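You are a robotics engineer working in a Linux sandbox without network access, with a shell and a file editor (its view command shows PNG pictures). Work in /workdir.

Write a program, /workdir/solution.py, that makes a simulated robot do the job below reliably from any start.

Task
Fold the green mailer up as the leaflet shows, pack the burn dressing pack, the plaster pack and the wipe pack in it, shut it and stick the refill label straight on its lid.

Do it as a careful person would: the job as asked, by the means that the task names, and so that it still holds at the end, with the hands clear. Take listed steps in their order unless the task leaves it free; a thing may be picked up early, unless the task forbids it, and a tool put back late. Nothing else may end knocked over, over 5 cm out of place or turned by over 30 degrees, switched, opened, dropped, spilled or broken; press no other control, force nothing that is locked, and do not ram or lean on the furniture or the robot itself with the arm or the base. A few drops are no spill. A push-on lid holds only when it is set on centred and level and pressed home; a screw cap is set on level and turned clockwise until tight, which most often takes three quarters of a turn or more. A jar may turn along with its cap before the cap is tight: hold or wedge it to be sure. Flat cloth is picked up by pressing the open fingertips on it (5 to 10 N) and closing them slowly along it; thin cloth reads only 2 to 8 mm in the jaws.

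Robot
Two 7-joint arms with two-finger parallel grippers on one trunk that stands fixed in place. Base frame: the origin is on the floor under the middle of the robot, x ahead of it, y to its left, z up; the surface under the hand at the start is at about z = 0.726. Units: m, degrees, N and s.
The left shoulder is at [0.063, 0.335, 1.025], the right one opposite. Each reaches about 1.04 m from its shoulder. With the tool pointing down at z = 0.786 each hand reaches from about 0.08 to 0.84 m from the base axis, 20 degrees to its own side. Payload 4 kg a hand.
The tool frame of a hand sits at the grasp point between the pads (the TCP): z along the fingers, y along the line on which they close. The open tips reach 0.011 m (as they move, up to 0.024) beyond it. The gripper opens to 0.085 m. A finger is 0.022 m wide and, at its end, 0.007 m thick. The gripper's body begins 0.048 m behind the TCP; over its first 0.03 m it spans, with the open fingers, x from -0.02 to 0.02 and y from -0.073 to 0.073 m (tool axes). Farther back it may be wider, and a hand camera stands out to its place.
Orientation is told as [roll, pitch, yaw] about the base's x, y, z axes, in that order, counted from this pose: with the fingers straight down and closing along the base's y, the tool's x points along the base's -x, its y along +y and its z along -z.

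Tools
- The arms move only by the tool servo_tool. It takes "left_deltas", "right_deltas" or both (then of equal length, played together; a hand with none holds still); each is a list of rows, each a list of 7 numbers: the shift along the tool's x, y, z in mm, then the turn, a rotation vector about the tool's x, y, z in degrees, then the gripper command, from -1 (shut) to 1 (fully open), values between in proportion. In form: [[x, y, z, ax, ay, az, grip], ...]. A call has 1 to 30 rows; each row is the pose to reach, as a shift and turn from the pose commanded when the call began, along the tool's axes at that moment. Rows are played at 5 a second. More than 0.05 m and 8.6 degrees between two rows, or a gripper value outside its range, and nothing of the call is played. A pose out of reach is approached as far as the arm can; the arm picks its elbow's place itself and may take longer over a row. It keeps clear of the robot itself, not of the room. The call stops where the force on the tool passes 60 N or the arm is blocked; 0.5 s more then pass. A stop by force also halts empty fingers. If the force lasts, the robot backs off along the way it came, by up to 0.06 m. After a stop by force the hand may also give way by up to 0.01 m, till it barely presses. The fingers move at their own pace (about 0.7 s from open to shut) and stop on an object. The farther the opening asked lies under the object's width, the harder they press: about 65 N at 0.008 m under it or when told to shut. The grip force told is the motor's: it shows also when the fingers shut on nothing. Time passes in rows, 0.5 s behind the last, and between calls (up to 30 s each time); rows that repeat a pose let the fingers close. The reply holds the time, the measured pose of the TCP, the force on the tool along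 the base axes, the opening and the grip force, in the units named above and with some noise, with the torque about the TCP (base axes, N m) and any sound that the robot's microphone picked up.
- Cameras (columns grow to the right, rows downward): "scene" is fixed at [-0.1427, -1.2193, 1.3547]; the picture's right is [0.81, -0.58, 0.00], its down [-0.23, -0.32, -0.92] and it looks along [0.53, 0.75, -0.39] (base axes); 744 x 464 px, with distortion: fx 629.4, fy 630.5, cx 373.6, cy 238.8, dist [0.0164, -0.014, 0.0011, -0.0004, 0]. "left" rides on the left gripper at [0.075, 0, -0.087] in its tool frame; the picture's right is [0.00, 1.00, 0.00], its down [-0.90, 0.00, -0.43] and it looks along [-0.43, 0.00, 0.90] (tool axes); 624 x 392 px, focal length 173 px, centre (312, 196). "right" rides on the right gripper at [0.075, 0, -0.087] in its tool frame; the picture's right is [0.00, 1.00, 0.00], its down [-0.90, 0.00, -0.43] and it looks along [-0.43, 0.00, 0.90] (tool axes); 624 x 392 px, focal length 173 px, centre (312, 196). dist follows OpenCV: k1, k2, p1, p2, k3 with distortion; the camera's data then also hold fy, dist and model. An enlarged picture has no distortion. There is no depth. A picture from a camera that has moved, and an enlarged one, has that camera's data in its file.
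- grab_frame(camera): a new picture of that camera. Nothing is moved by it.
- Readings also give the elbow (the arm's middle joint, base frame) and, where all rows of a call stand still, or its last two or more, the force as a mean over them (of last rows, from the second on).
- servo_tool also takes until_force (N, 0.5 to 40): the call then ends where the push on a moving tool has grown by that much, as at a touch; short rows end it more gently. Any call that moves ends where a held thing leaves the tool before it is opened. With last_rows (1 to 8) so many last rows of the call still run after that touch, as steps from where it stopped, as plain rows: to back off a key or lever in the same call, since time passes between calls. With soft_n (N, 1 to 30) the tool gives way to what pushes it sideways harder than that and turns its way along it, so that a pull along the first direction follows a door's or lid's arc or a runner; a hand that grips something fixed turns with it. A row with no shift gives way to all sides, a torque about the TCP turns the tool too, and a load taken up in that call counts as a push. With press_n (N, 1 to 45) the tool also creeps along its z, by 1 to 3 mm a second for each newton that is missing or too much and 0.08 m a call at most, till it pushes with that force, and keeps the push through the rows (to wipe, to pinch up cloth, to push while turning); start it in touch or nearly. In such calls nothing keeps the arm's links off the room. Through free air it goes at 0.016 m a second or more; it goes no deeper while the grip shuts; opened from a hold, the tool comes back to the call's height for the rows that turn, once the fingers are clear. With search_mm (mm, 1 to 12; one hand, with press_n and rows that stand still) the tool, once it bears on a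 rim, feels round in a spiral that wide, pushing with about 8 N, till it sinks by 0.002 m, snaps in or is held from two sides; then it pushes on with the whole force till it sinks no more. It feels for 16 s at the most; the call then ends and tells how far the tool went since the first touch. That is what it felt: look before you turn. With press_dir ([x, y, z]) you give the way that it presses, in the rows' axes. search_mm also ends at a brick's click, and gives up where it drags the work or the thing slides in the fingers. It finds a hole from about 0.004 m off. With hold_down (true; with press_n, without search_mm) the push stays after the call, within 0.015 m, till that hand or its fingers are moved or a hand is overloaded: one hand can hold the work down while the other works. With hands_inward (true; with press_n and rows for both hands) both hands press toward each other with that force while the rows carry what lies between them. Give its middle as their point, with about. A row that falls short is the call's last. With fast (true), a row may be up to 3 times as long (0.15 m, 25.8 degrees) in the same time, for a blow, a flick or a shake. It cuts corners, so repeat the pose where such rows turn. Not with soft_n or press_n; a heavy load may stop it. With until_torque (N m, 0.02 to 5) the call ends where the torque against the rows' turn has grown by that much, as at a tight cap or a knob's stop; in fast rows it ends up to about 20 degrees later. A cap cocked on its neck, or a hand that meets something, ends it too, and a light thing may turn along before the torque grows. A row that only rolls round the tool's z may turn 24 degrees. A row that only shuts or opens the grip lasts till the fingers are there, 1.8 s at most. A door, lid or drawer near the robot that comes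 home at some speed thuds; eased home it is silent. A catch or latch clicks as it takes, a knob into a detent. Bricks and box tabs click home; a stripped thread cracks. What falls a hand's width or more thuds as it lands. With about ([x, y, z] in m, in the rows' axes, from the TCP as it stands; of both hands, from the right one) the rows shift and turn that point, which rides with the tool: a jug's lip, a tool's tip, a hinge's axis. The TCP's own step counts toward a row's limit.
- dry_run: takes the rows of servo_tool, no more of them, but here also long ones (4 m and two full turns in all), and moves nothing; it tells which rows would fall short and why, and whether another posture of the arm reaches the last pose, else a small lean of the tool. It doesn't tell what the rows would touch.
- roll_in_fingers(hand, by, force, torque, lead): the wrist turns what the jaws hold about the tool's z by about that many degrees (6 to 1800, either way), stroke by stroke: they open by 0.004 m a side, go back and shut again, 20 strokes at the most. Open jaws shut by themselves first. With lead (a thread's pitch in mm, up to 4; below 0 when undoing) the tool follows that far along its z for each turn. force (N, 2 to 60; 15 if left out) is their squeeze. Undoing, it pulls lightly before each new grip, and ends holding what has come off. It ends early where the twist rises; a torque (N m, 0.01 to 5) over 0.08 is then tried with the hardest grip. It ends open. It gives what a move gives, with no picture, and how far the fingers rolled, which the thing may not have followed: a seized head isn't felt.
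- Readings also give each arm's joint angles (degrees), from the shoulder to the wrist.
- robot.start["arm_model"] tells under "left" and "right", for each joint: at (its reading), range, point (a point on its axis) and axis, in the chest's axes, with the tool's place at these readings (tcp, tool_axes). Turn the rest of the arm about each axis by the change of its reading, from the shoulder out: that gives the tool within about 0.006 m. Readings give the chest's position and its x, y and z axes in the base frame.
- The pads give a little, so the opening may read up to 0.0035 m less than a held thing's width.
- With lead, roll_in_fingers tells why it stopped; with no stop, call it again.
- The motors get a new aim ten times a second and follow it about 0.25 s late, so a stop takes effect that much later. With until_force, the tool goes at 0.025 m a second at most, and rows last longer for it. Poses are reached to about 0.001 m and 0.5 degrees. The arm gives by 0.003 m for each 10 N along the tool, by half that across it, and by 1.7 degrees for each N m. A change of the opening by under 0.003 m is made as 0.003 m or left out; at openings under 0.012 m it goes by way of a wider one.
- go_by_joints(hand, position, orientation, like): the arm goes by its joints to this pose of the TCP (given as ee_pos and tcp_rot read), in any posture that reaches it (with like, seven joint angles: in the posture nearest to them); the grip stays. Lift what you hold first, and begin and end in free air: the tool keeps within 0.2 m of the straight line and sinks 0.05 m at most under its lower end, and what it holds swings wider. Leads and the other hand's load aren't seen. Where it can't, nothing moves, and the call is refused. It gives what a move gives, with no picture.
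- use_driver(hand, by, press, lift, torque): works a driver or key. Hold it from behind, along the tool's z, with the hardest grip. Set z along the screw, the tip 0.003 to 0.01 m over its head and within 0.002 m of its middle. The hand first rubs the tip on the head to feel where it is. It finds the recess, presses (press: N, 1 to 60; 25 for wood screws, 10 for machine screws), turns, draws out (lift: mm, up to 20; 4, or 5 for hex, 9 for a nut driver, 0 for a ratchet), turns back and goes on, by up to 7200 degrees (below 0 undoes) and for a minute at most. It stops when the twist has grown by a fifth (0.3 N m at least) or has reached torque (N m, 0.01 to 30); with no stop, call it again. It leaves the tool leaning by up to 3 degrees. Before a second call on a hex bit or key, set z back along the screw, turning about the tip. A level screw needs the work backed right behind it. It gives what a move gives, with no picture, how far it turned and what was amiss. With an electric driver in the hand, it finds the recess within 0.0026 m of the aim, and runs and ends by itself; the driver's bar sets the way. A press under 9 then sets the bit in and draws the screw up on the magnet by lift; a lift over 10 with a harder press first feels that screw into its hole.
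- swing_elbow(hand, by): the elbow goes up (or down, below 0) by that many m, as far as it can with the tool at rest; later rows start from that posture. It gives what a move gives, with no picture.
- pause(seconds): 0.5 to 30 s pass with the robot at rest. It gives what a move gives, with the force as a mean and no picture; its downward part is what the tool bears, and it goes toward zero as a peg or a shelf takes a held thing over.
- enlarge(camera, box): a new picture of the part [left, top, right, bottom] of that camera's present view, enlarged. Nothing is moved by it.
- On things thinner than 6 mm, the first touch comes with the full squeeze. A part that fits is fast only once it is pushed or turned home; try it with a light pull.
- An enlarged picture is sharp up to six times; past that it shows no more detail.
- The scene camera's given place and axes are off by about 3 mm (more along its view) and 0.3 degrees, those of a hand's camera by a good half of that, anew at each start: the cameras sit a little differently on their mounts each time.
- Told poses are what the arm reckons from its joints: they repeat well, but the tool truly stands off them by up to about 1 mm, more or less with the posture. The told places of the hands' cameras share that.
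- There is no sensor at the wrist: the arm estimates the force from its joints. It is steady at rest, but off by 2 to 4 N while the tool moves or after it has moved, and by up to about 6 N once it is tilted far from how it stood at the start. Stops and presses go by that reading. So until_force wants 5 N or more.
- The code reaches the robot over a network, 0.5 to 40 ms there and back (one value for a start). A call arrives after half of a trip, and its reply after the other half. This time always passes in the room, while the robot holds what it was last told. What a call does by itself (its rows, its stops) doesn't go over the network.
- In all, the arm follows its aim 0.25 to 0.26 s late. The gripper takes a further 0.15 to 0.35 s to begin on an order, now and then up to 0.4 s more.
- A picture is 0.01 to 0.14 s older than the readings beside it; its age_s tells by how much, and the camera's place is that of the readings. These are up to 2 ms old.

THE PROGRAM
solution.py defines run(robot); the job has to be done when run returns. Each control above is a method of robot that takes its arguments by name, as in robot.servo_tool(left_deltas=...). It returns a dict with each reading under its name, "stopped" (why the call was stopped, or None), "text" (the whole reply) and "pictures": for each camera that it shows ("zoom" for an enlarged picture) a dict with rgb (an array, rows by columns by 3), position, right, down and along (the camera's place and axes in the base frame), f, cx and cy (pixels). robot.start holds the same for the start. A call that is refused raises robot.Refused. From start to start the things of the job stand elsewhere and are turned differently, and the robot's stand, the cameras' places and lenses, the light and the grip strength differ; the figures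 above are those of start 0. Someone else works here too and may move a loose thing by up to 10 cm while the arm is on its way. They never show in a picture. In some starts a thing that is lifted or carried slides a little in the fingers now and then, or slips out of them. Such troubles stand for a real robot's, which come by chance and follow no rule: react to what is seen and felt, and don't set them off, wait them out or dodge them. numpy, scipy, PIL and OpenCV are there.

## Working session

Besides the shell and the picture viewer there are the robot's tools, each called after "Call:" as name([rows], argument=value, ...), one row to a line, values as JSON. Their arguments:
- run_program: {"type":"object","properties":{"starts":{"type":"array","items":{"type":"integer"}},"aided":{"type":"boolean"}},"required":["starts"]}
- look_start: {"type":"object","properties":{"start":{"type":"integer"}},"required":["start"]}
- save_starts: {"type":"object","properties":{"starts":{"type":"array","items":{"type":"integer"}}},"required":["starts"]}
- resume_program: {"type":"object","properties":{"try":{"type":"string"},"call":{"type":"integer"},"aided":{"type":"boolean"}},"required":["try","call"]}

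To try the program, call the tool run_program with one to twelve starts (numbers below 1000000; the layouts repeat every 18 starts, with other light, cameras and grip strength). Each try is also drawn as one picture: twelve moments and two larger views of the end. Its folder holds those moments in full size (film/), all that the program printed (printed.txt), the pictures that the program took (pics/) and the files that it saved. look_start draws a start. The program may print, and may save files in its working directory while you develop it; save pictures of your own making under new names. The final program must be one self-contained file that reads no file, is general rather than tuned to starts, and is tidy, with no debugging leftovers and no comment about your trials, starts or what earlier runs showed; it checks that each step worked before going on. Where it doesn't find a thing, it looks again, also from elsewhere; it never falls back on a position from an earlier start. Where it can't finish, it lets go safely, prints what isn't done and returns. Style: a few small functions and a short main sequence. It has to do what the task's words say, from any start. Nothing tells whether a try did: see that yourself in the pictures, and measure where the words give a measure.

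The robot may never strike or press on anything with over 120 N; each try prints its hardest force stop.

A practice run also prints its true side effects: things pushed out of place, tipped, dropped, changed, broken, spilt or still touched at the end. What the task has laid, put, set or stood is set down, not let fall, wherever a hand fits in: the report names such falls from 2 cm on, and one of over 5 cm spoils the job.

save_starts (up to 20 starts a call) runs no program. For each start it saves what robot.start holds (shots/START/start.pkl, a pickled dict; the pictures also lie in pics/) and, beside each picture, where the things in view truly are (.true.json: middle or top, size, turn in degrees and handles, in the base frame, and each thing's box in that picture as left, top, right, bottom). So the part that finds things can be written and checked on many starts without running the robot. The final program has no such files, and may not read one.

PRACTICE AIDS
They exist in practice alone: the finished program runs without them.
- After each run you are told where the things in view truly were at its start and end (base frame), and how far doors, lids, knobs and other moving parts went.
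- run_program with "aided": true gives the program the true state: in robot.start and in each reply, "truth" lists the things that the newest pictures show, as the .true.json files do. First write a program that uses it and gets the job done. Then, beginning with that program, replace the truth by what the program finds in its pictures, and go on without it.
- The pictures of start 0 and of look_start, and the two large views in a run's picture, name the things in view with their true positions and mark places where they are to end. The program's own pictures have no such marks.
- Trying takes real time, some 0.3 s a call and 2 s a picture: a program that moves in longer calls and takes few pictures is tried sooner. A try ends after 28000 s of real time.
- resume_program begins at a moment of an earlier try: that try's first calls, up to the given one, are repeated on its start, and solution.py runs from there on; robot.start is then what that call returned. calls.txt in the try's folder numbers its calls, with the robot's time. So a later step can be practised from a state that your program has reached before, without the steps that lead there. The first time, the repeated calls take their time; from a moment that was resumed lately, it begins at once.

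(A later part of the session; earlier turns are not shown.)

```bash
cd /workdir && cat src/c_vision.py src/g_lid.py src/z_main.py
```

```text
# ---------------------------------------------------------------- seeing

CELL = 4.0
GRID = np.stack(np.meshgrid(np.arange(240, 1040, CELL), np.arange(-900, 900, CELL),
                            indexing="ij"), -1)


def cells(points):
    index = ((points[..., :2] - GRID[0, 0]) / CELL).round().astype(int)
    return tuple(np.moveaxis(index.clip(0, np.subtract(GRID.shape[:2], 1)), -1, 0))


def patch(us, vs, count=12):
    """Points spread over a rectangle."""
    return level(np.stack(np.meshgrid(np.linspace(*us, count), np.linspace(*vs, count)), -1), 0)


def rectangle(us, vs):
    return patch(us, vs, 2).reshape(4, 3)[[0, 1, 3, 2]]


class View:
    """A hand camera's picture. Its colours are log ratios, counted from those of the table."""

    def __init__(self, picture, table_z, tint=None):
        self.eye, self.focal = vec(*picture["position"]) * 1000, picture["f"]
        self.axes = vec(picture["right"], picture["down"], picture["along"])
        self.centre = vec(picture["cx"], picture["cy"]) - 0.5
        r, g, b = cv2.split(np.log(cv2.GaussianBlur(picture["rgb"].astype("f4"), (0, 0), 0.7) + 3))
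        self.colours = np.dstack([r - g, b - g, (r + g + b) / 3])
        self.tint = self.table_tint(table_z) if tint is None else tint
        self.colours -= self.tint
        red, blue, light = cv2.split(self.colours)
        green = np.clip(8 * np.minimum(-red - 0.2, 0.1 - blue - 0.35 * red), -1, 1)
        green[(light < -1.2) & (green < 0.5) | (light < -2.4)] = 0
        self.scores = {"green": green, "pale": -green,
                       "warm": np.where(light > -1.7, np.tanh(8 * (red - 0.08)), -1),
                       "blue": np.where(light > -1.7, np.tanh(7 * (blue - red.clip(-0.18) - 0.36)), -1)}

    def table_tint(self, table_z):
        seen = self.sample(self.colours, patch((460, 840), (-700, 500), 80) + (0, 0, table_z))
        seen = seen[(seen[..., 0] > -0.2) & (seen[..., 2] > 4)]
        check(len(seen), "the table is not in view")
        tint = np.median(seen, 0)
        for _ in range(5):
            off = np.linalg.norm((seen - tint)[:, :2], axis=1)
            tint = np.median(seen[off <= np.median(off)], 0)
        return tint

    def project(self, points):
        seen = (points - self.eye) @ self.axes.T
        return self.centre + self.focal * seen[..., :2] / np.maximum(seen[..., 2:], 10)

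    def sample(self, image, points):
        return cv2.remap(image, self.project(points).astype("f4"), None, cv2.INTER_LINEAR,
                         borderValue=(np.nan,) * 3)

    def cover(self, colour, outlines):
        """How much of a colour the near faces of some cards take in, less the other colours."""
        mask = np.zeros(self.colours.shape[:2], "u1")
        for outline in outlines:
            normal = np.linalg.svd(outline - outline[0])[2][2]
            face = outline + normal * np.sign((self.eye - outline[0]) @ normal) * CARD / 2
            cv2.fillPoly(mask, [(self.project(face) * 16).round().astype("i4")], 255, cv2.LINE_AA, 4)
        return float((mask * self.scores[colour]).sum(dtype=float))


def snapshot(rig, side, around=None):
    """A hand camera's view, enlarged on some points if they are given."""
    view = View(rig.call("grab_frame", camera=HANDS[side])["pictures"][HANDS[side]], rig.table_z)
    if around is None:
        return view
    spots, size = view.project(around).reshape(-1, 2), vec(*view.colours.shape[1::-1])
    corners = np.r_[(spots.min(0) - 12).clip(0, size - 60), (spots.max(0) + 12).clip(60, size)]
    reply = rig.call("enlarge", camera=HANDS[side], box=corners.astype(int).tolist())
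    return View(reply["pictures"]["zoom"], rig.table_z, view.tint)


def overview(rig, side, y, x=520):
    """Takes a hand high over the table, with its camera looking down."""
    rig.approach(side, [Pose((x, y, rig.table_z + 350), lean(0, 0, 15))])
    rig.jaws(side, 0)


def stand_back(rig, y, x=520):
    for side in sorted(HANDS, key=lambda side: side * (rig.aim[side].tip[1] - y)):
        overview(rig, side, y + 220 * side, x)


def mailer_outlines(box):
    frames = panel_frames(box)
    return [to_world(box, level(panel[3], 0) @ frames[name][0].T + frames[name][1])
            for name, panel in PANELS.items()]


def search(views, colour, shape, z, allowed=True):
    """Tries a flat shape all over the table in every turn; gives its best frame and mean score."""
    plan = np.max([np.nan_to_num(view.sample(view.scores[colour], level(GRID, z)), nan=-0.5)
                   for view in views], 0)
    plan, found = np.where(allowed, plan, -1), []
    for yaw in range(-180, 180, 6):
        stamp = np.zeros((161, 161), "f4")
        for outline in shape(dict(x=0, y=0, z=0, yaw=yaw)):
            cv2.fillPoly(stamp, [(outline[:, 1::-1] / CELL + 80).round().astype("i4")], 1)
        match = cv2.filter2D(plan, -1, stamp / stamp.sum(), borderType=cv2.BORDER_CONSTANT)
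        found.append((match.max(), *GRID.reshape(-1, 2)[match.argmax()], yaw))
    score, x, y, yaw = max(found)
    return dict(x=x, y=y, z=z, yaw=yaw), score


def fit(views, colour, shape, frame, polish=600, **steps):
    """Changes a frame's values, by ever smaller steps, till its shape covers a colour best."""
    def changed(counts):
        return {**frame, **{name: frame[name] + n * steps[name] for name, n in zip(steps, counts)}}

    def misfit(counts):
        trial = changed(counts)
        outlines, likely = shape(trial), all(-10 <= trial.get(name, 0) <= 115 for name in PANELS)
        doubt = 2000 * sum(abs(trial[name] - frame[name]) for name in steps if name in PANELS)
        return doubt - sum(view.cover(colour, outlines) for view in views) if likely else 1e12

    steps = {"x": 6, "y": 6, "yaw": 3, **steps}
    counts, ways = np.zeros(len(steps)), np.eye(len(steps))
    best = misfit(counts)
    for scale in (1, 0.5, 0.25):
        before = None
        while best != before:
            before = best
            for way in np.r_[ways, -ways] * scale:
                if (value := misfit(counts + way)) < best:
                    counts, best = counts + way, value
    found = optimize.minimize(misfit, counts, method="Nelder-Mead", options=dict(
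        initial_simplex=np.r_[[counts], counts + ways / 2], xatol=0.02, fatol=np.inf, maxfev=polish))
    return changed(found.x)


def look(rig, box, **creases):
    """Measures the mailer's place and its loose creases, given the angles that they should have."""
    def cover(frame):
        return sum(view.cover("green", mailer_outlines(frame)) for view in views)

    def matches(guess):
        match = functools.partial(fit, views, "green", mailer_outlines)
        around = [{**guess, **shifted(guess, *spot), "yaw": guess["yaw"] + turn}
                  for turn in (-25, 0, 25) for spot in patch((-105, 105), (-105, 105), 7).reshape(-1, 3)]
        for rough in match(max(around, key=cover), 30), match(guess, 30, x=0, y=0, yaw=0, **loose):
            yield match(rough, **loose)

    unchanged = {crease: box.get(crease, 0) for crease in creases}
    box.update(creases)
    loose = {crease: 20 for crease in PANELS if crease in box and crease not in box["fixed"]}
    for _ in range(4):
        guesses = {**box, **creases}, {**box, **unchanged}
        outlines = [outline for guess in guesses for outline in mailer_outlines(guess)]
        views = [snapshot(rig, side, np.vstack(outlines)) for side in HANDS]
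        hoped, other = (max(matches(guess), key=cover) for guess in guesses)
        box.update(other if cover(other) > 1.02 * cover(hoped) else hoped)
        if apart(box, guesses[0]) < 20:
            return
    raise Trouble("the mailer is not to be seen")


def find_printed(rig, side, colour, length, width, z, allowed):
    """Finds a thing by its coloured band. The frame is the band's, with the small print at -u."""
    def band(frame):
        return [to_world(frame, rectangle((-width / 2, width / 2), (-length / 2, length / 2)))]

    def colours(frame, us):
        spots = to_world(frame, patch(us, (-0.42 * length, 0.42 * length), 60))
        return np.nan_to_num(view.sample(view.colours, spots)).T

    def small_print(frame):
        light = colours(frame, (-width / 2 - 21, -width / 2 - 3))[2]
        return np.minimum(abs(np.diff(light, 2)), 0.15).mean()

    frame, score = search([snapshot(rig, side)], colour, band, z, allowed)
    if score < 0.2:
        return None
    view = snapshot(rig, side, to_world(frame, rectangle((-45, 45), (-60, 60))))
    frame = fit([view], colour, band, frame)
    red, blue, _ = colours(frame, (-width / 3, width / 3)).mean((1, 2))
    frame["hue"] = azimuth((red + 0.05, blue - 0.13))
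    return max(frame, {**frame, "yaw": wrap(frame["yaw"] + 180)}, key=small_print)


def near(frame, us, vs):
    """The cells of the table that lie within these distances of a frame's origin."""
    return (abs(to_frame(frame, level(GRID, 0))[..., :2]) < (us, vs)).all(-1)


# ---------------------------------------------------------------- shutting the lid

BRACED_X = 555


def fold_wings(rig, bench, box):
    """Both hands fold a wing each and tilt the lid till the wings are inside the side walls."""
    def on_wing(wing, lid):
        return pinching("left_wing", (212, 124), rot("y", 90) @ lean(-90, 12),
                        back=90, lid=lid, left_wing=wing)

    centre_box(rig, bench, box)
    square(box, "back")
    lid, come, fold = box.setdefault("lid", 0), {}, {}
    tilt = [on_wing(np.interp(a, (25, 50), (94, 90)), a) for a in np.linspace(lid, 50, 11)[1:]]
    leave = [Pose((-60, 105, 130), lean(0, 0, 40)), Pose((-35, 170, 170), lean(0, 0, 20)),
             Pose((-20, 180, 300), lean(0, 0, 15))]
    for side, hand in HANDS.items():
        fold[side] = [on_wing(a, lid) for a in np.linspace(box.setdefault(hand + "_wing", 0), 94, 14)]
        come[side] = [Pose((30, 175, 300), lean(-90, 5, 8), 50),
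                      fold[side][0].opened(50).moved(0, 40, 70)]
        rig.prepare(box, side, come[side] + fold[side] + tilt + [tilt[-1].backed(32)] + leave)
    rig.move(box, come)
    rig.pinch(box, {side: fold[side][0] for side in HANDS}, 50, 35)
    rig.move(box, {side: fold[side] + tilt for side in HANDS})
    rig.wait(8)
    rig.release(HANDS, 22, 32)
    rig.move(box, dict.fromkeys(HANDS, leave), step=20)
    look(rig, box, lid=25, left_wing=82, right_wing=82)
    check(box["lid"] > 15 and min(box["left_wing"], box["right_wing"]) > 60,
          "the wings are not inside the walls")
    square(box, "left_wing", "right_wing", angle=85)


def brace_box(rig, box):
    """The left hand stands behind the back wall, so that the box stays. Gives its way back."""
    stop = Pose((71, 0, 55), lean(-15, 38, -19))
    way = [aloft(lean(0, 10, 15)), stop.moved(30, 170, 150), stop.moved(15, 20, 15), stop.moved(12, 0, 0)]
    rig.prepare(box, LEFT, way + [stop])
    rig.move(box, {LEFT: way})
    rig.move(box, {LEFT: [stop]}, step=4)
    return way[::-1]


def fold_tuck(rig, bench, box):
    """The right hand takes the tuck flap from the side and creases it."""
    def on_tuck(tuck):
        return pinching("tuck", (284, 64), rot("y", 90) @ lean(90, 90),
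                        back=90, lid=box["lid"], tuck=tuck)

    if box.setdefault("tuck", 0) > 40:
        return
    centre_box(rig, bench, box, BRACED_X)
    fold = [on_tuck(a) for a in np.linspace(box["tuck"], 97, 12)]
    come = [aloft(fold[0].axes), fold[0].opened(46).backed(90)]
    ease = [on_tuck(a) for a in range(90, 50, -8)]
    leave = [ease[-1].backed(110), aloft(lean(45, 30, 10))]
    rig.prepare(box, RIGHT, come + fold + ease + leave)
    way_back = brace_box(rig, box)
    rig.move(box, {RIGHT: come})
    rig.pinch(box, {RIGHT: fold[0]}, 46, 35)
    rig.move(box, {RIGHT: fold}, turn=6)
    rig.wait(10)
    rig.move(box, {RIGHT: ease}, turn=6)
    rig.release([RIGHT], 28, 45)
    rig.move(box, {RIGHT: leave, LEFT: way_back})
    look(rig, box, tuck=55)
    check(box["tuck"] > 40, "the tuck flap is not creased")


def shut_lid(rig, bench, box):
    """With one finger on the tuck flap and one on the lid, the right hand leads the flap in."""
    def by_pad(panel, u, gap, **creases):
        turn, shift = panel_frames(dict(back=90, **creases))[panel]
        middle = rot("y", -22) @ (gap / 2 if panel == "tuck" else -gap / 2, 0, 0)
        return Pose(turn @ (u, 0, -CARD / 2) + shift + middle, lean(90, 0, 22), gap)

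    def astride(lid, tuck):
        down_flap = min((48 * heading(lid - 22)[0] - 2) / heading(tuck)[1], 45)
        return by_pad("tuck", 250 + down_flap, 48, lid=lid, tuck=tuck)

    centre_box(rig, bench, box, BRACED_X)
    catch = Pose(by_pad("lid", 250, 0, lid=box["lid"]).tip - (4, 0, 38), lean(90, 0, 3), 68)
    come = [aloft(lean(45, 10, 15), 48), catch.moved(-20, 30, 130), catch.moved(0, 0, 65)]
    stops = (48, 114), (51, 120), (62, 120), (70, 106)
    lead = [catch, catch.opened(50).moved(-9, 0, -3)] + [
        astride(*angles) for leg in zip(stops, stops[1:]) for angles in np.linspace(*leg, 6)]
    shut = [by_pad("lid", 206, 70, lid=lid) for lid in (70, 75, 80, 85, 90, 92)]
    press = [Pose((-45, 0, LID_HEIGHT + h), lean(90, 0, 10)) for h in (40, 10, -7, -7, -7, 15)]
    rig.prepare(box, RIGHT, come + lead + shut + press)
    way_back = brace_box(rig, box)
    rig.move(box, {RIGHT: come})
    rig.move(box, {RIGHT: lead}, step=5)
    rig.move(box, {RIGHT: shut}, step=3)
    rig.move(box, {RIGHT: [shut[-1].moved(0, 0, 45)], LEFT: way_back})
    rig.move(box, {RIGHT: press}, step=6)
    height = rig.feel(RIGHT, 30) - box["z"]
    log("HEIGHT", height)
    rig.move(box, {RIGHT: [press[0], aloft(lean(0, 10, 15))]})
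    look(rig, box, lid=90, tuck=90)
    check(height < LID_HEIGHT + 4 and box["tuck"] > 70, "the lid is not shut")
    square(box, "lid", "tuck")

# ---------------------------------------------------------------- the job

def side_steps(side):
    hand = HANDS[side]
    return [(f"fold the {hand} ears in", fold_ears, side),
            (f"raise the {hand} wall", raise_side, side),
            (f"roll the {hand} wall in", roll_side, side)]


STEPS = [("fold the front wall", fold_front), ("fold the back wall", fold_back),
         *side_steps(RIGHT), *side_steps(LEFT),
         ("pack the burn dressing pack", put_in, 0), ("pack the plaster pack", put_in, 1),
         ("pack the wipe pack", put_in, 2), ("fold the lid's wings", fold_wings),
         ("fold the tuck flap", fold_tuck), ("shut the lid", shut_lid),
         ("lay the label on the lid", lay_label), ("press the label on", press_label)]


def attempt(rig, bench, box, name, step, *arguments):
    """Does a step. After a mishap it lets go, looks how things stand and begins the step again."""
    for number in range(5):
        try:
            if number:
                stand_back(rig, box["y"])
                look(rig, box)
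            return step(rig, bench, box, *arguments)
        except Trouble as trouble:
            print(f"Trying to {name}: {trouble}.")
            rig.let_go()
    raise Trouble("a step keeps failing")


def run(robot):
    rig, to_do = Rig(robot), list(STEPS)
    try:
        bench, box = survey(rig)
        while to_do:
            attempt(rig, bench, box, *to_do[0])
            to_do.pop(0)
    except Trouble as trouble:
        print(f"Stopped, as {trouble}. Not done:", ", ".join(name for name, *_ in to_do))
```

```bash
cd /workdir && cat src/d_slide.py src/f_packs.py src/h_label.py dev/hook.py dev/lg.sh dev/sum.sh dev/res.py
```

```text
# ---------------------------------------------------------------- the table

class Bench:
    """The table top as seen from above: its front edge and the room that is left on it."""

    def __init__(self, views, box):
        blank = np.zeros(GRID.shape[:2], "u1")
        for outline in mailer_outlines(box):
            cv2.fillPoly(blank, [np.stack(cells(outline)[::-1], 1).astype("i4")], 1)
        blank = ndimage.binary_dilation(blank, iterations=3)
        red, blue, light = np.moveaxis([view.sample(cv2.GaussianBlur(view.colours, (0, 0), 1),
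                                                    level(GRID, box["z"])) for view in views], 3, 0)
        foreign = np.where((light < -1.1) | (red > 0.2), 1, np.clip((blue - red) / 0.16, 0, 1))
        foreign[:, blank] = np.nan
        rise = np.nansum(sum(np.roll(foreign, k, 1) - np.roll(foreign, -k, 1) for k in (1, 3)), 0)
        line = level(np.outer(np.arange(-480, 480, CELL), (0, 1)), 0)
        self.edge = max((dict(x=x, y=0, z=0, yaw=yaw) for x in range(340, 500, 2)
                         for yaw in np.arange(-14, 14, 0.4)),
                        key=lambda edge: rise[cells(to_world(edge, line))].sum())
        taken = (np.fmin.reduce(foreign) > 0.45) & (self.depth(GRID) > 10)
        taken = ndimage.binary_opening(ndimage.binary_fill_holes(taken), np.ones((5, 5)))
        self.room = ndimage.distance_transform_edt(~taken) * CELL
        bare = GRID[(np.fmin.reduce(foreign) < 0.3) & (abs(self.depth(GRID) - 60) < 40)][:, 1]
        self.left_end = np.percentile(bare, 99)

    def depth(self, points):
        return (points[..., :2] - (self.edge["x"], 0)) @ heading(self.edge["yaw"])

    def clearance(self, frame, points):
        return self.room[cells(to_world(frame, points))].min()

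    def best_place(self, places, footprint, best_y=0):
        """Of the places with room enough for a footprint, the handiest."""
        return max(places, key=lambda place: min(self.clearance({**place, "z": 0}, footprint), 40)
                   - 0.05 * abs(place["y"] - best_y))

    def place_at_edge(self):
        spots = to_world(self.edge, [(130 - OVERHANG, v, 0) for v in range(-300, 300, 4)])
        return self.best_place([dict(x=x, y=y, yaw=self.edge["yaw"]) for x, y, _ in spots],
                               np.vstack([RIM, RIM + (40, 0, 0)]))

    def place_for_side(self, side):
        places = [dict(x=np.clip(63 + np.sqrt(660 ** 2 - (335 + abs(y)) ** 2), 520, 600), y=y, yaw=0)
                  for y in range(-240, 200, 4)]
        return self.best_place([{**place, "x": place["x"] + max(
            80 - self.depth(vec(place["x"], place["y"])), 0)} for place in places],
            patch((-70, 70), (-70, 320) if side == LEFT else (-225, 225), 40))

    def place_for_box(self, x):
        return self.best_place([dict(x=x, y=y, yaw=0) for y in range(-200, 200, 4)],
                               patch((-70, 70), (-150, 130), 20), -44)

    def way(self, box, goal):
        """Frames that take the flat blank to a goal, round whatever else is on the table."""
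        def middle(frame):
            return vec(frame["x"], frame["y"]) + 58 * heading(frame["yaw"])

        shift, turn = middle(goal) - middle(box), wrap(goal["yaw"] - box["yaw"])
        count = int(max(abs(turn) / 4, np.linalg.norm(shift) / 10)) + 2
        detours = patch((-120, 120), (-120, 120), 31)[..., :2]
        costs, stages = [], []
        for part in [0] * 5 + [*np.linspace(0, 1, count)] + [1] * 3:
            yaw = box["yaw"] + part * turn
            spots = middle(box) + part * shift + detours - 58 * heading(yaw)
            rim, notches = (spots[..., None, :] + points[:, :2] @ rot("z", yaw)[:2, :2].T
                            for points in (RIM, NOTCHES))
            cost = (np.maximum(25 - self.room[cells(rim)].min(-1), 0) ** 2
                    + np.maximum(110 - self.depth(spots + 58 * heading(yaw)), 0) ** 2
                    + np.maximum(15 - self.depth(notches).min(-1), 0)
                    + 0.2 * np.linalg.norm(detours, axis=-1))
            costs.append(cost + ndimage.minimum_filter(costs[-1], 3) if costs
                         else 1e9 * abs(detours).sum(-1))
            stages.append((spots, yaw))
        way, index = [], (15, 15)
        for cost, (spots, yaw) in zip(costs[::-1], stages[::-1]):
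            steps = abs(detours - detours[index]).max(-1) < (9 if way else 1)
            index = np.unravel_index(np.where(steps, cost, np.inf).argmin(), cost.shape)
            way.insert(0, dict(x=spots[index][0], y=spots[index][1], yaw=yaw))
        return way


OVERHANG = 36
RIM = level(np.vstack([np.linspace(corner, following, 6) for *_, outline in PANELS.values()
                       for corner, following in zip(outline, outline[1:] + outline[:1])]), 0)
NOTCHES = vec(*itertools.product((-61.5, 61.5), (-151.5, 151.5)))


def survey(rig):
    """Finds the flat blank and maps the table."""
    for x in (520, 600, 440):
        stand_back(rig, 0, x)
        views = [snapshot(rig, side) for side in HANDS]
        box, score = search(views, "green", mailer_outlines, rig.table_z)
        if score > 0.6:
            box = fit(views, "green", mailer_outlines, box, z=4)
            bench = Bench(views, box)
            rig.table_z, rig.width[LEFT] = box["z"], bench.left_end
            return bench, {**box, "fixed": set()}
    raise Trouble("the flat mailer is not to be seen")


def in_notch(frame, side, notch, slack, height):
    """The pose, in the base frame, of a fingertip in a corner between an ear and a side wall."""
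    corner = to_world(frame, (*side * notch, height))
    reach = corner[:2] - (63, 335 * side)
    axes = rot("z", azimuth(reach)) @ lean(-90 * side, 0, max(np.linalg.norm(reach) - 640, 0) / 5.5)
    ways = rot("z", frame["yaw"]).T * vec(*np.sign(side * notch), 1)[:, None]
    return Pose(corner + (tip_extent(axes, ways) + (slack, slack, 0)) @ ways, axes)


def slide_blank(rig, bench, box):
    """Two fingertips in opposite notches slide the blank till its front wall overhangs the edge."""
    def stretch(notch):
        askew = [abs(wrap(azimuth(notch) + frame["yaw"] - 90)) for frame in way]
        count = np.argmax(vec(*askew, 180) > 72)
        return count, -max(askew[:count + 1])

    def fingers(*stops):
        return {side: [in_notch({**box, **frame}, side, notch, *rest) for frame, *rest in stops]
                for side in HANDS}

    goal = bench.place_at_edge()
    for _ in range(8):
        box["yaw"] = wrap(box["yaw"])
        if "felt" in box and apart(box, goal) < 8 and abs(box["yaw"] - goal["yaw"]) < 3:
            return
        way = bench.way(box, goal)
        notch = max(NOTCHES, key=stretch)
        way = way[:stretch(notch)[0]]
        slide = [(frame, 1.2, -1) for frame in way + way[-1:] * 2]
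        leave = [(way[-1], 6, 1), (way[-1], 6, 30), (way[-1], 6, 200)]
        paths = fingers((box, 12, 200), (box, 12, 0), *slide, *leave)
        for side in sorted(HANDS, key=lambda side: -side * paths[side][0].tip[1]):
            rig.approach(side, paths[side], box["y"])
        rig.follow(fingers((box, 12, 120)))
        look(rig, box)
        if apart(box, way[0]) > 8:
            continue
        rig.follow(fingers((box, 12, 12)))
        rig.table_z = box["z"] = np.mean([rig.feel(side, 25) for side in HANDS])
        rig.follow(fingers((box, 12, -1), (box, 1.2, -1)), step=5)
        rig.follow(fingers(*slide), step=9)
        rig.follow(fingers(*leave))
        box.update(way[-1], felt=True)
        look(rig, box)
    raise Trouble("the blank does not come to the table's edge")


# ---------------------------------------------------------------- packing

PACKS = (("warm", 96, 52), ("warm", 88, 50), ("blue", 82, 54))
PACK_HEIGHT, TRAY_FLOOR = 16, 4


def see_pack(rig, box, number, allowed):
    """A pack's frame, with u along it, so that the wrist leans neither outward nor to the box, or None."""
    colour, length, width = PACKS[number]
    band = find_printed(rig, RIGHT, colour, length, width / 2, box["z"] + TRAY_FLOOR + PACK_HEIGHT,
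                        allowed & ~near(box, 75, 110))
    if band:
        x, y, _ = to_world(band, (-width / 4, 0, 0))
        outward = azimuth((x - 63, y + 335)) + 25 * (box["y"] - y < 300)
        return {**band, "x": x, "y": y, "z": box["z"] + TRAY_FLOOR,
                "yaw": outward + wrap(band["yaw"] + 90 - outward, 180)}


def find_pack(rig, bench, box, number):
    """Of two packs in warm colours, the redder is the burn dressing."""
    alike = sum(other[0] == PACKS[number][0] for other in PACKS[number:])
    for y, x in ((-400, 520), (-280, 600), (-520, 480), (-150, 450)):
        overview(rig, RIGHT, y, x)
        allowed, found = (abs(bench.depth(GRID) - 240) < 240) & (GRID[..., 1] < box["y"] + 100), []
        while len(found) < alike and (pack := see_pack(rig, box, number, allowed)):
            found.append(pack)
            allowed &= ~near(pack, 60, 36)
        if len(found) == alike:
            return max(found, key=lambda pack: pack["hue"])
    return None


def grip_lightly(rig, side, width):
    """Shuts the jaws a little farther each time, till they just hold a light carton."""
    for gap in np.arange(width - 0.2, width - 4, -0.4):
        rig.jaws(side, gap + 7)
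        rig.jaws(side, gap)
        if rig.reading(side, "grasp_force") > 2.2:
            rig.holding[side] = gap - 5
            return gap
    raise Trouble("the jaws missed the pack")


def stack(rig, box, pack, number):
    """The right hand takes a pack and stacks it in the middle of the box."""
    def at(u, v, h, gap=74):
        return Pose((u, v, h + 11 + abs(stretch) / 3), lean(0, stretch, 22), gap)

    floor, aside = CARD + PACK_HEIGHT * number, to_frame(pack, vec(63, -335, 0))[1]
    stretch = np.interp(aside, (-730, -680, 680, 730), (6, 0, 0, -6))
    bring = [(-45, 190, 84), (-45, 0, 84), (1, 0, 80)]
    for _ in range(3):
        path = ([at(0, 0, h).placed(pack, RIGHT) for h in (130, 0, 84)]
                + [at(*spot).placed(box, RIGHT) for spot in (*bring, (1, 0, floor))])
        rig.approach(RIGHT, path)
        rig.move(pack, {RIGHT: [at(-20, 0, 80)]})
        before, pack = pack, see_pack(rig, box, number, near(pack, 70, 45))
        check(pack, "the pack is no longer there")
        if apart(pack, before) < 12:
            break
    rig.move(pack, {RIGHT: [at(0, 0, 25)]})
    rig.move(pack, {RIGHT: [at(0, 0, 0)]}, until_force=8)
    gap = grip_lightly(rig, RIGHT, PACKS[number][2])
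    rig.move(pack, {RIGHT: [at(0, 0, 84, gap)]}, step=15)
    rig.move(box, {RIGHT: [at(*bring[0], gap)]}, step=25)
    look(rig, box)
    rig.move(box, {RIGHT: [at(*spot, gap) for spot in bring]}, step=25)
    rig.move(box, {RIGHT: [at(1, 0, floor + 6, gap)]}, until_force=8)
    rig.move(box, {RIGHT: [at(1, 0, floor - 2, gap)]}, step=4)
    rig.holding.clear()
    rig.jaws(RIGHT, gap + 14)
    rig.move(box, {RIGHT: [at(1, 0, 90, gap + 14)]}, step=20)


def put_in(rig, bench, box, number):
    """Packs a pack that lies outside the box, and looks whether it is inside."""
    colour, length, width = PACKS[number]
    above, beside = (Pose(tip, lean(0, 0, 22), 66) for tip in ((-30, 0, 140), (-45, 230, 210)))
    centre_box(rig, bench, box)
    if pack := find_pack(rig, bench, box, number):
        stack(rig, box, pack, number)
    rig.move(box, {RIGHT: [above]})
    inside = find_printed(rig, RIGHT, colour, length, width / 2,
                          box["z"] + CARD + PACK_HEIGHT * (number + 1), near(box, 65, 95))
    rig.move(box, {RIGHT: [beside]})
    check(inside, "the pack is not in the box")



# ---------------------------------------------------------------- the label

FEEDER_HEIGHT, LID_HEIGHT = 75.5, 70.5
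BEND = vec(-15, 0, 0)
WATCH = Pose((-15, -15, 140), lean(0, 12, 12))


def see_label(rig, z, allowed):
    """The label's frame, with u toward its green heading, or None."""
    band = find_printed(rig, LEFT, "green", 102, 24, z, allowed)
    return band and shifted(band, -34, 0, 0)


def find_label(rig, bench, box):
    z = box["z"] + FEEDER_HEIGHT
    allowed = (GRID[..., 1] > box["y"] + 130) & (abs(bench.depth(GRID) - 200) < 220)
    for y, x in ((330, 520), (250, 600), (420, 480)):
        overview(rig, LEFT, y, x)
        if label := see_label(rig, z, allowed):
            return label
    raise Trouble("the label is not to be seen")


def measure_label(rig, side, expected, tilt=0, droop=0):
    """The frame of the label, from its white part as it shows against the lid."""
    def white(frame):
        return [to_world(frame, BEND + rectangle(us, (-51, 51)) @ rot("y", angle).T)
                for us, angle in (((-31, 0), tilt), ((0, 37), tilt + droop))]

    view = snapshot(rig, side, to_world(expected, patch((-80, 80), (-90, 90))))
    label = fit([view], "pale", white, expected)
    spots = to_world(label, patch((-40, 10), (-45, 45)))
    check(view.sample(view.scores["pale"], spots).mean() > 0.3, "the label is not over the lid")
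    return label


def label_spot(box):
    return shifted(box, 0, -20, LID_HEIGHT)


def dab(u, v, axes):
    return [Pose((u, v, h), axes) for h in (8, -6, -6, -6, 8)]


def lay_label(rig, bench, box):
    """The right hand peels the label off by a corner and lays it on the lid; the left pins it."""
    def by_corner(tilt, u=0, h=0, peel=0, gap=0):
        axes = rot("z", -slant) @ lean(-90, 0, 90)
        pose = Pose((-26 - 11 * heading(slant)[1], 32, 0), axes, gap).turned(rot("y", tilt), BEND)
        return pose.turned(rot("x", peel), (0, 32, 0)).moved(u, 0, h)

    def peels_off():
        rig.move(label, {RIGHT: tug})
        return rig.aim[RIGHT].tip[2] - rig.measured(RIGHT, 0).tip[2] < 2.8

    if box.get("labelled"):
        return
    centre_box(rig, bench, box)
    label = find_label(rig, bench, box)
    slant = np.clip(58 - label["yaw"], 35, 75)
    come = [by_corner(4, -50, 200).backed(60), by_corner(4, -40, 40, gap=22)]
    tug = [by_corner(0, 0, -1)] * 2 + [by_corner(0, 0, 0, 5)] * 4 + [by_corner(0, 0, 9, 5)] * 2
    lift = [by_corner(0, 0, 20, 5), by_corner(15, -10, 70)]
    lay = [by_corner(*row) for row in ((15, 15, 70), (15, 15, 45), (22, 8, 30), (30, 3, 20),
                                       (37, 1, 10), (42, 0, 2))]
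    free = lay[-1].opened(12).moved(*(rot("y", 42) @ (0, 0, 6)))
    leave = [free.backed(60).moved(0, 0, 60), free.backed(60).moved(30, 0, 180)]
    rig.approach(RIGHT, [pose.placed(label, RIGHT) for pose in come + [by_corner(4)] + lift]
                 + [pose.placed(label_spot(box), RIGHT) for pose in lay + leave])
    for _ in range(3):
        rig.follow({RIGHT: [come[1].placed(label, RIGHT)], LEFT: [WATCH.moved(*origin(label))]})
        before, label = label, see_label(rig, label["z"], near(label, 160, 160) & ~near(box, 90, 130))
        check(label, "the label is no longer there")
        if apart(label, before) < 12:
            break
    rig.move(label, {RIGHT: [by_corner(4, -30, gap=22)]})
    rig.move(label, {RIGHT: [by_corner(2, gap=22)]}, until_force=7)
    rig.move(label, {RIGHT: [by_corner(2)] * 5})
    check(rig.gap(RIGHT) > 0.25, "the jaws missed the label")
    rig.holding[RIGHT] = 0.25
    check(any(peels_off() for _ in range(8)), "the label does not peel off")
    rig.move(label, {RIGHT: lift[:1]}, until_force=8)
    rig.move(label, {RIGHT: lift[1:]}, step=10)
    rig.move(label_spot(box), {RIGHT: lay[:1], LEFT: [WATCH]}, step=25)
    look(rig, box)
    spot = label_spot(box)
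    rig.move(spot, {RIGHT: lay[:2], LEFT: [WATCH]}, step=10)
    hover = shifted(spot, 15, 0, 45)
    held = measure_label(rig, LEFT, hover, 15, 24)
    aim = {**shifted(hover, *to_frame(held, origin(spot))), "yaw": 2 * spot["yaw"] - held["yaw"]}
    rig.move(aim, {RIGHT: lay[1:]}, step=4, turn=3)
    over, pin, *_ = dab(36, 0, WATCH.axes)
    rig.move(spot, {LEFT: [over.moved(0, 0, 90), over]})
    rig.move(spot, {LEFT: [pin]}, step=3)
    rig.holding.clear()
    box["labelled"] = True
    rig.move(aim, {RIGHT: [free] * 4 + [free.backed(45)]}, step=3)
    rig.move(spot, {RIGHT: leave, LEFT: [WATCH, WATCH.moved(0, 250, 100)]})


def press_label(rig, bench, box):
    """The right hand presses the label on all over, then looks whether it sits straight."""
    spot, come = label_spot(box), [WATCH.moved(0, 150, 100), WATCH]
    dabs = [pose for v in (0, 34, -34) for u in (0, 30, -30) for pose in dab(u, v, lean(0))]
    rig.prepare(spot, RIGHT, come + dabs)
    rig.move(spot, {RIGHT: come + dabs[:1]})
    rig.move(spot, {RIGHT: dabs}, step=7)
    rig.move(spot, {RIGHT: [WATCH]})
    look(rig, box)
    label = measure_label(rig, RIGHT, label_spot(box))
    check(abs(label["yaw"] - box["yaw"]) < 5 and apart(label, label_spot(box)) < 14,
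          "the label sits askew")


# ======== DEV HOOK
import inspect, pickle, time, traceback, builtins
_log = open("log.txt", "w")
def log(*a): _log.write(" ".join(str(x) for x in a) + "\n"); _log.flush()
def _short(n):
    n = n.replace("green mailer ", "")
    return {"front wall": "F", "back wall": "B", "lid": "lid", "tuck flap": "tuck"}.get(n, "".join(w[0] for w in n.split()))
def _i(a): return str(np.round(a).astype(int).tolist()).replace(" ", "")
class Spy:
    def __init__(s, robot):
        s.r, s.start, s.Refused, s.n, s.T, s.scene, s.pics = robot, robot.start, robot.Refused, 0, {}, None, []
        s.take(robot.start)
    def take(s, r):
        s.live = {t["name"]: t for t in r.get("truth", [])}; s.T.update(s.live)
        if "scene" in r.get("pictures", {}): s.scene = r["pictures"]["scene"]
    def frame(s, name="green mailer"):
        t = s.T[name]; return dict(x=t["centre"][0] * 1000, y=t["centre"][1] * 1000, z=t["foot_top_z"][0] * 1000, yaw=wrap(t["yaw"] + 90))
    def __getattr__(s, name):
        def f(**kw):
            st = [x for x in inspect.stack(0)[1:] if x.function not in ("call", "play", "follow", "move", "wait", "<dictcomp>", "<listcomp>")]
            who = "/".join(f"{x.function}" for x in st[1::-1]) + f":{st[0].lineno}"
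            s.n += 1
            try: r = getattr(s.r, name)(**kw)
            except s.Refused as e: log(s.n, who, "REFUSED", e); raise
            s.take(r)
            if name in ("grab_frame", "enlarge"):
                if kw["camera"] != "scene":
                    p = dict(list(r["pictures"].values())[0]); p["rgb"] = cv2.imencode(".png", p["rgb"])[1]
                    pickle.dump(dict(n=s.n, who=[x.function for x in st[:5]], name=name, cam=kw["camera"], pic=p, T=dict(s.T), live=list(s.live)), open("pics.pkl", "ab"))
                return r
            o = f"{s.n} {who} t{r['time']:.0f}"
            if "z0" not in s.__dict__ and "green mailer" in s.T: s.z0 = s.frame()["z"]
            B = dict(s.frame(), z=s.z0) if "green mailer" in s.T else dict(x=0, y=0, z=0, yaw=0)
            for h in ("left", "right"):
                if h + "_deltas" in kw or kw.get("hand") == h:
                    R = rot("xyz", r[h + "_tcp_rot"]) @ DOWN; g = r[h + "_finger_gap"] * 1000
                    o += f" {h[0].upper()}{_i(to_frame(B, vec(*r[h + '_ee_pos']) * 1000 + R[:, 2] * overreach(g)))}F{_i(r[h + '_force'])}g{g:.1f}/{r[h + '_grasp_force']:.0f}"
                    if name == "go_by_joints" or "out of reach" in r["text"]: o += " q" + _i(r[h + "_joint angles"])
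            if "green mailer" in s.live: o += f" box{_i([B['x'], B['y'], B['yaw'], s.T['green mailer']['tilt']])}"
            now = {n: round(t["now"]) for n, t in s.T.items() if "now" in t}; old = s.__dict__.get("now", {}); s.now = now
            o += " " + " ".join(f"{_short(n)}={v}" for n, v in sorted(now.items()) if v != old.get(n, 0))
            for n, t in s.live.items():
                if n.endswith(("pack", "label", "feeder", "tray")):
                    k = _i([*vec(*t["centre"]) * 1000, t["yaw"], t["tilt"]])
                    if s.__dict__.setdefault("seen", {}).setdefault(n, k) != k: o += f" {n.split()[-2 + (not n.endswith('pack'))]}{k}"; s.seen[n] = k
            extra = [l for l in r["text"].split("\n") if not l.startswith(("stops so far", "time", "left_", "right_", "chest", "left joints", "right joints"))]
            log(o, *([">>", " ".join(extra)[:200]] if extra and name == "servo_tool" or r["stopped"] else []))
            return r
        return f
    def refresh(s):
        for c in ("left", "right", "scene"): s.n += 1; s.take(s.r.grab_frame(camera=c))
    def snap(s, P, k=3.0):
        if s.scene is None: s.refresh()
        c = s.scene; d = vec(*P) / 1000 - c["position"]; z = d @ c["along"]; u, v = c["cx"] + c["f"] * (d @ c["right"]) / z, c["cy"] + c["f"] * (d @ c["down"]) / z
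        Hh, W = c["rgb"].shape[:2]; w, h = W / k / 2, Hh / k / 2; u = min(max(u, w), W - w); v = min(max(v, h), Hh - h)
        s.n += 1; s.take(s.r.enlarge(camera="scene", box=[int(round(x)) for x in (u - w, v - h, u + w, v + h)]))
_look = look
TN = dict(front="front wall", back="back wall", lid="lid", tuck="tuck flap", **{f"{h}_{a}": f"{h} {b}" for h in ("left", "right") for a, b in (("front_ear", "front ear"), ("back_ear", "back ear"), ("outer", "outer wall"), ("top", "wall top"), ("inner", "inner wall"), ("wing", "lid wing"))})
def truebox(): return dict(spy.frame(), z=spy.frame()["z"] - .5, **{k: spy.T.get("green mailer " + n, {}).get("now", 0) for k, n in TN.items()})
def look(rig, box, **creases):
    t0 = time.process_time(); _look(rig, box, **creases)
    if not spy.T: return log("  LOOK", _i([box["x"], box["y"], box["yaw"]]), " ".join(f"{k}={box[k]:.0f}" for k in creases))
    t = truebox()
    log("  LOOK err", np.round([wrap(box[k] - t[k]) for k in ("x", "y", "z", "yaw")], 1).tolist(), " ".join(f"{k}={box[k]:.0f}/{t[k]:.0f}" for k in creases), f"{time.process_time() - t0:.0f}s")
def _wrap(name, step):
    def f(rig, bench, box, *a):
        log("==", name, "after call", spy.n); pickle.dump((name, spy.n, bench.__dict__, dict(box), rig.table_z), open("state.pkl", "ab")); return step(rig, bench, box, *a)
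    return f
STEPS = [(n, _wrap(n, f), *a) for n, f, *a in STEPS]
def print(*a): log("!!", *a); builtins.print(*[str(x)[:110] for x in a])
_run = globals().get("run")
def run(robot):
    global spy
    spy = Spy(robot)
    try: (globals().get("test") or _run)(spy)
    except Exception: log(traceback.format_exc()); builtins.print("EXC", traceback.format_exc().splitlines()[-1])
def SNAP(rig, f, k=5): spy.snap(origin(f) + (0, 0, 15), k)
_ml = measure_label
def measure_label(rig, side, expected, *a):
    f = _ml(rig, side, expected, *a); log("  LABEL", np.round(to_frame(expected, origin(f)), 1), round(f["yaw"] - expected["yaw"], 1)); return f
#!/bin/bash
# lg.sh RUN[_startN] 'from' 'to' : part of a log without routine lines
r=${1%%_*}; s=${1#*_}; [ "$s" = "$1" ] && s='*' || s=start$s
d=$(ls -d /workdir/runs/$(printf %03d $r)_$s | head -1)
sed -n "/${2:-==}/,/${3:-ZZZ}/p" $d/log.txt | grep -v 'hold_front\|leave_front\|approach.*\] $\|overview' | sed 's/^\([0-9]*\) [a-z_]*\//\1 /; s/g0.0\/[0-9]*//g' | cut -c1-${W:-170}
#!/bin/bash
# sum.sh RUN : troubles and end state per start
for d in /workdir/runs/$(printf %03d $1)_*; do echo "${d##*_} grip $(grep -m1 -o 'g0.0/[0-9]*' $d/log.txt | cut -d/ -f2) $(grep -c . $d/calls.txt) calls $(grep LABEL $d/log.txt | tail -1 | tr -s ' ') $(grep -c crack $d/log.txt | sed 's/^0$//; s/^[1-9].*/CRACK/')"; grep -B3 '^!!\|Error' $d/log.txt | awk '/^[0-9]+ /{n=$1} /^!!|Error/{print "    ",n,substr($0,14,110)}'; done
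"""res.py RUN 'step name part' -> writes dev/x1.py that resumes at that step; prints the call number"""
import sys,pickle,glob
d=sorted(glob.glob(f'/workdir/runs/{int(sys.argv[1]):03d}_*'))[int(sys.argv[3]) if len(sys.argv)>3 else 0]; f=open(d+'/state.pkl','rb')
while 1:
    s=pickle.load(f)
    if sys.argv[2] in s[0]: break
pickle.dump(s,open('/workdir/dev/state.pkl','wb'))
import base64,zlib
open('/workdir/dev/x1.py','w').write(f'''
import base64, zlib
_S = pickle.loads(zlib.decompress(base64.b64decode({base64.b64encode(zlib.compress(pickle.dumps(s)))!r})))
def survey(rig):
    spy.n = _S[1]; bench = Bench.__new__(Bench); bench.__dict__.update(_S[2]); rig.table_z = _S[4]; rig.width[LEFT] = bench.left_end
    return bench, dict(_S[3])
STEPS = STEPS[[x[0] for x in STEPS].index(_S[0]):]
''')
print(d.split('/')[-1],s[0],'call',s[1])
```

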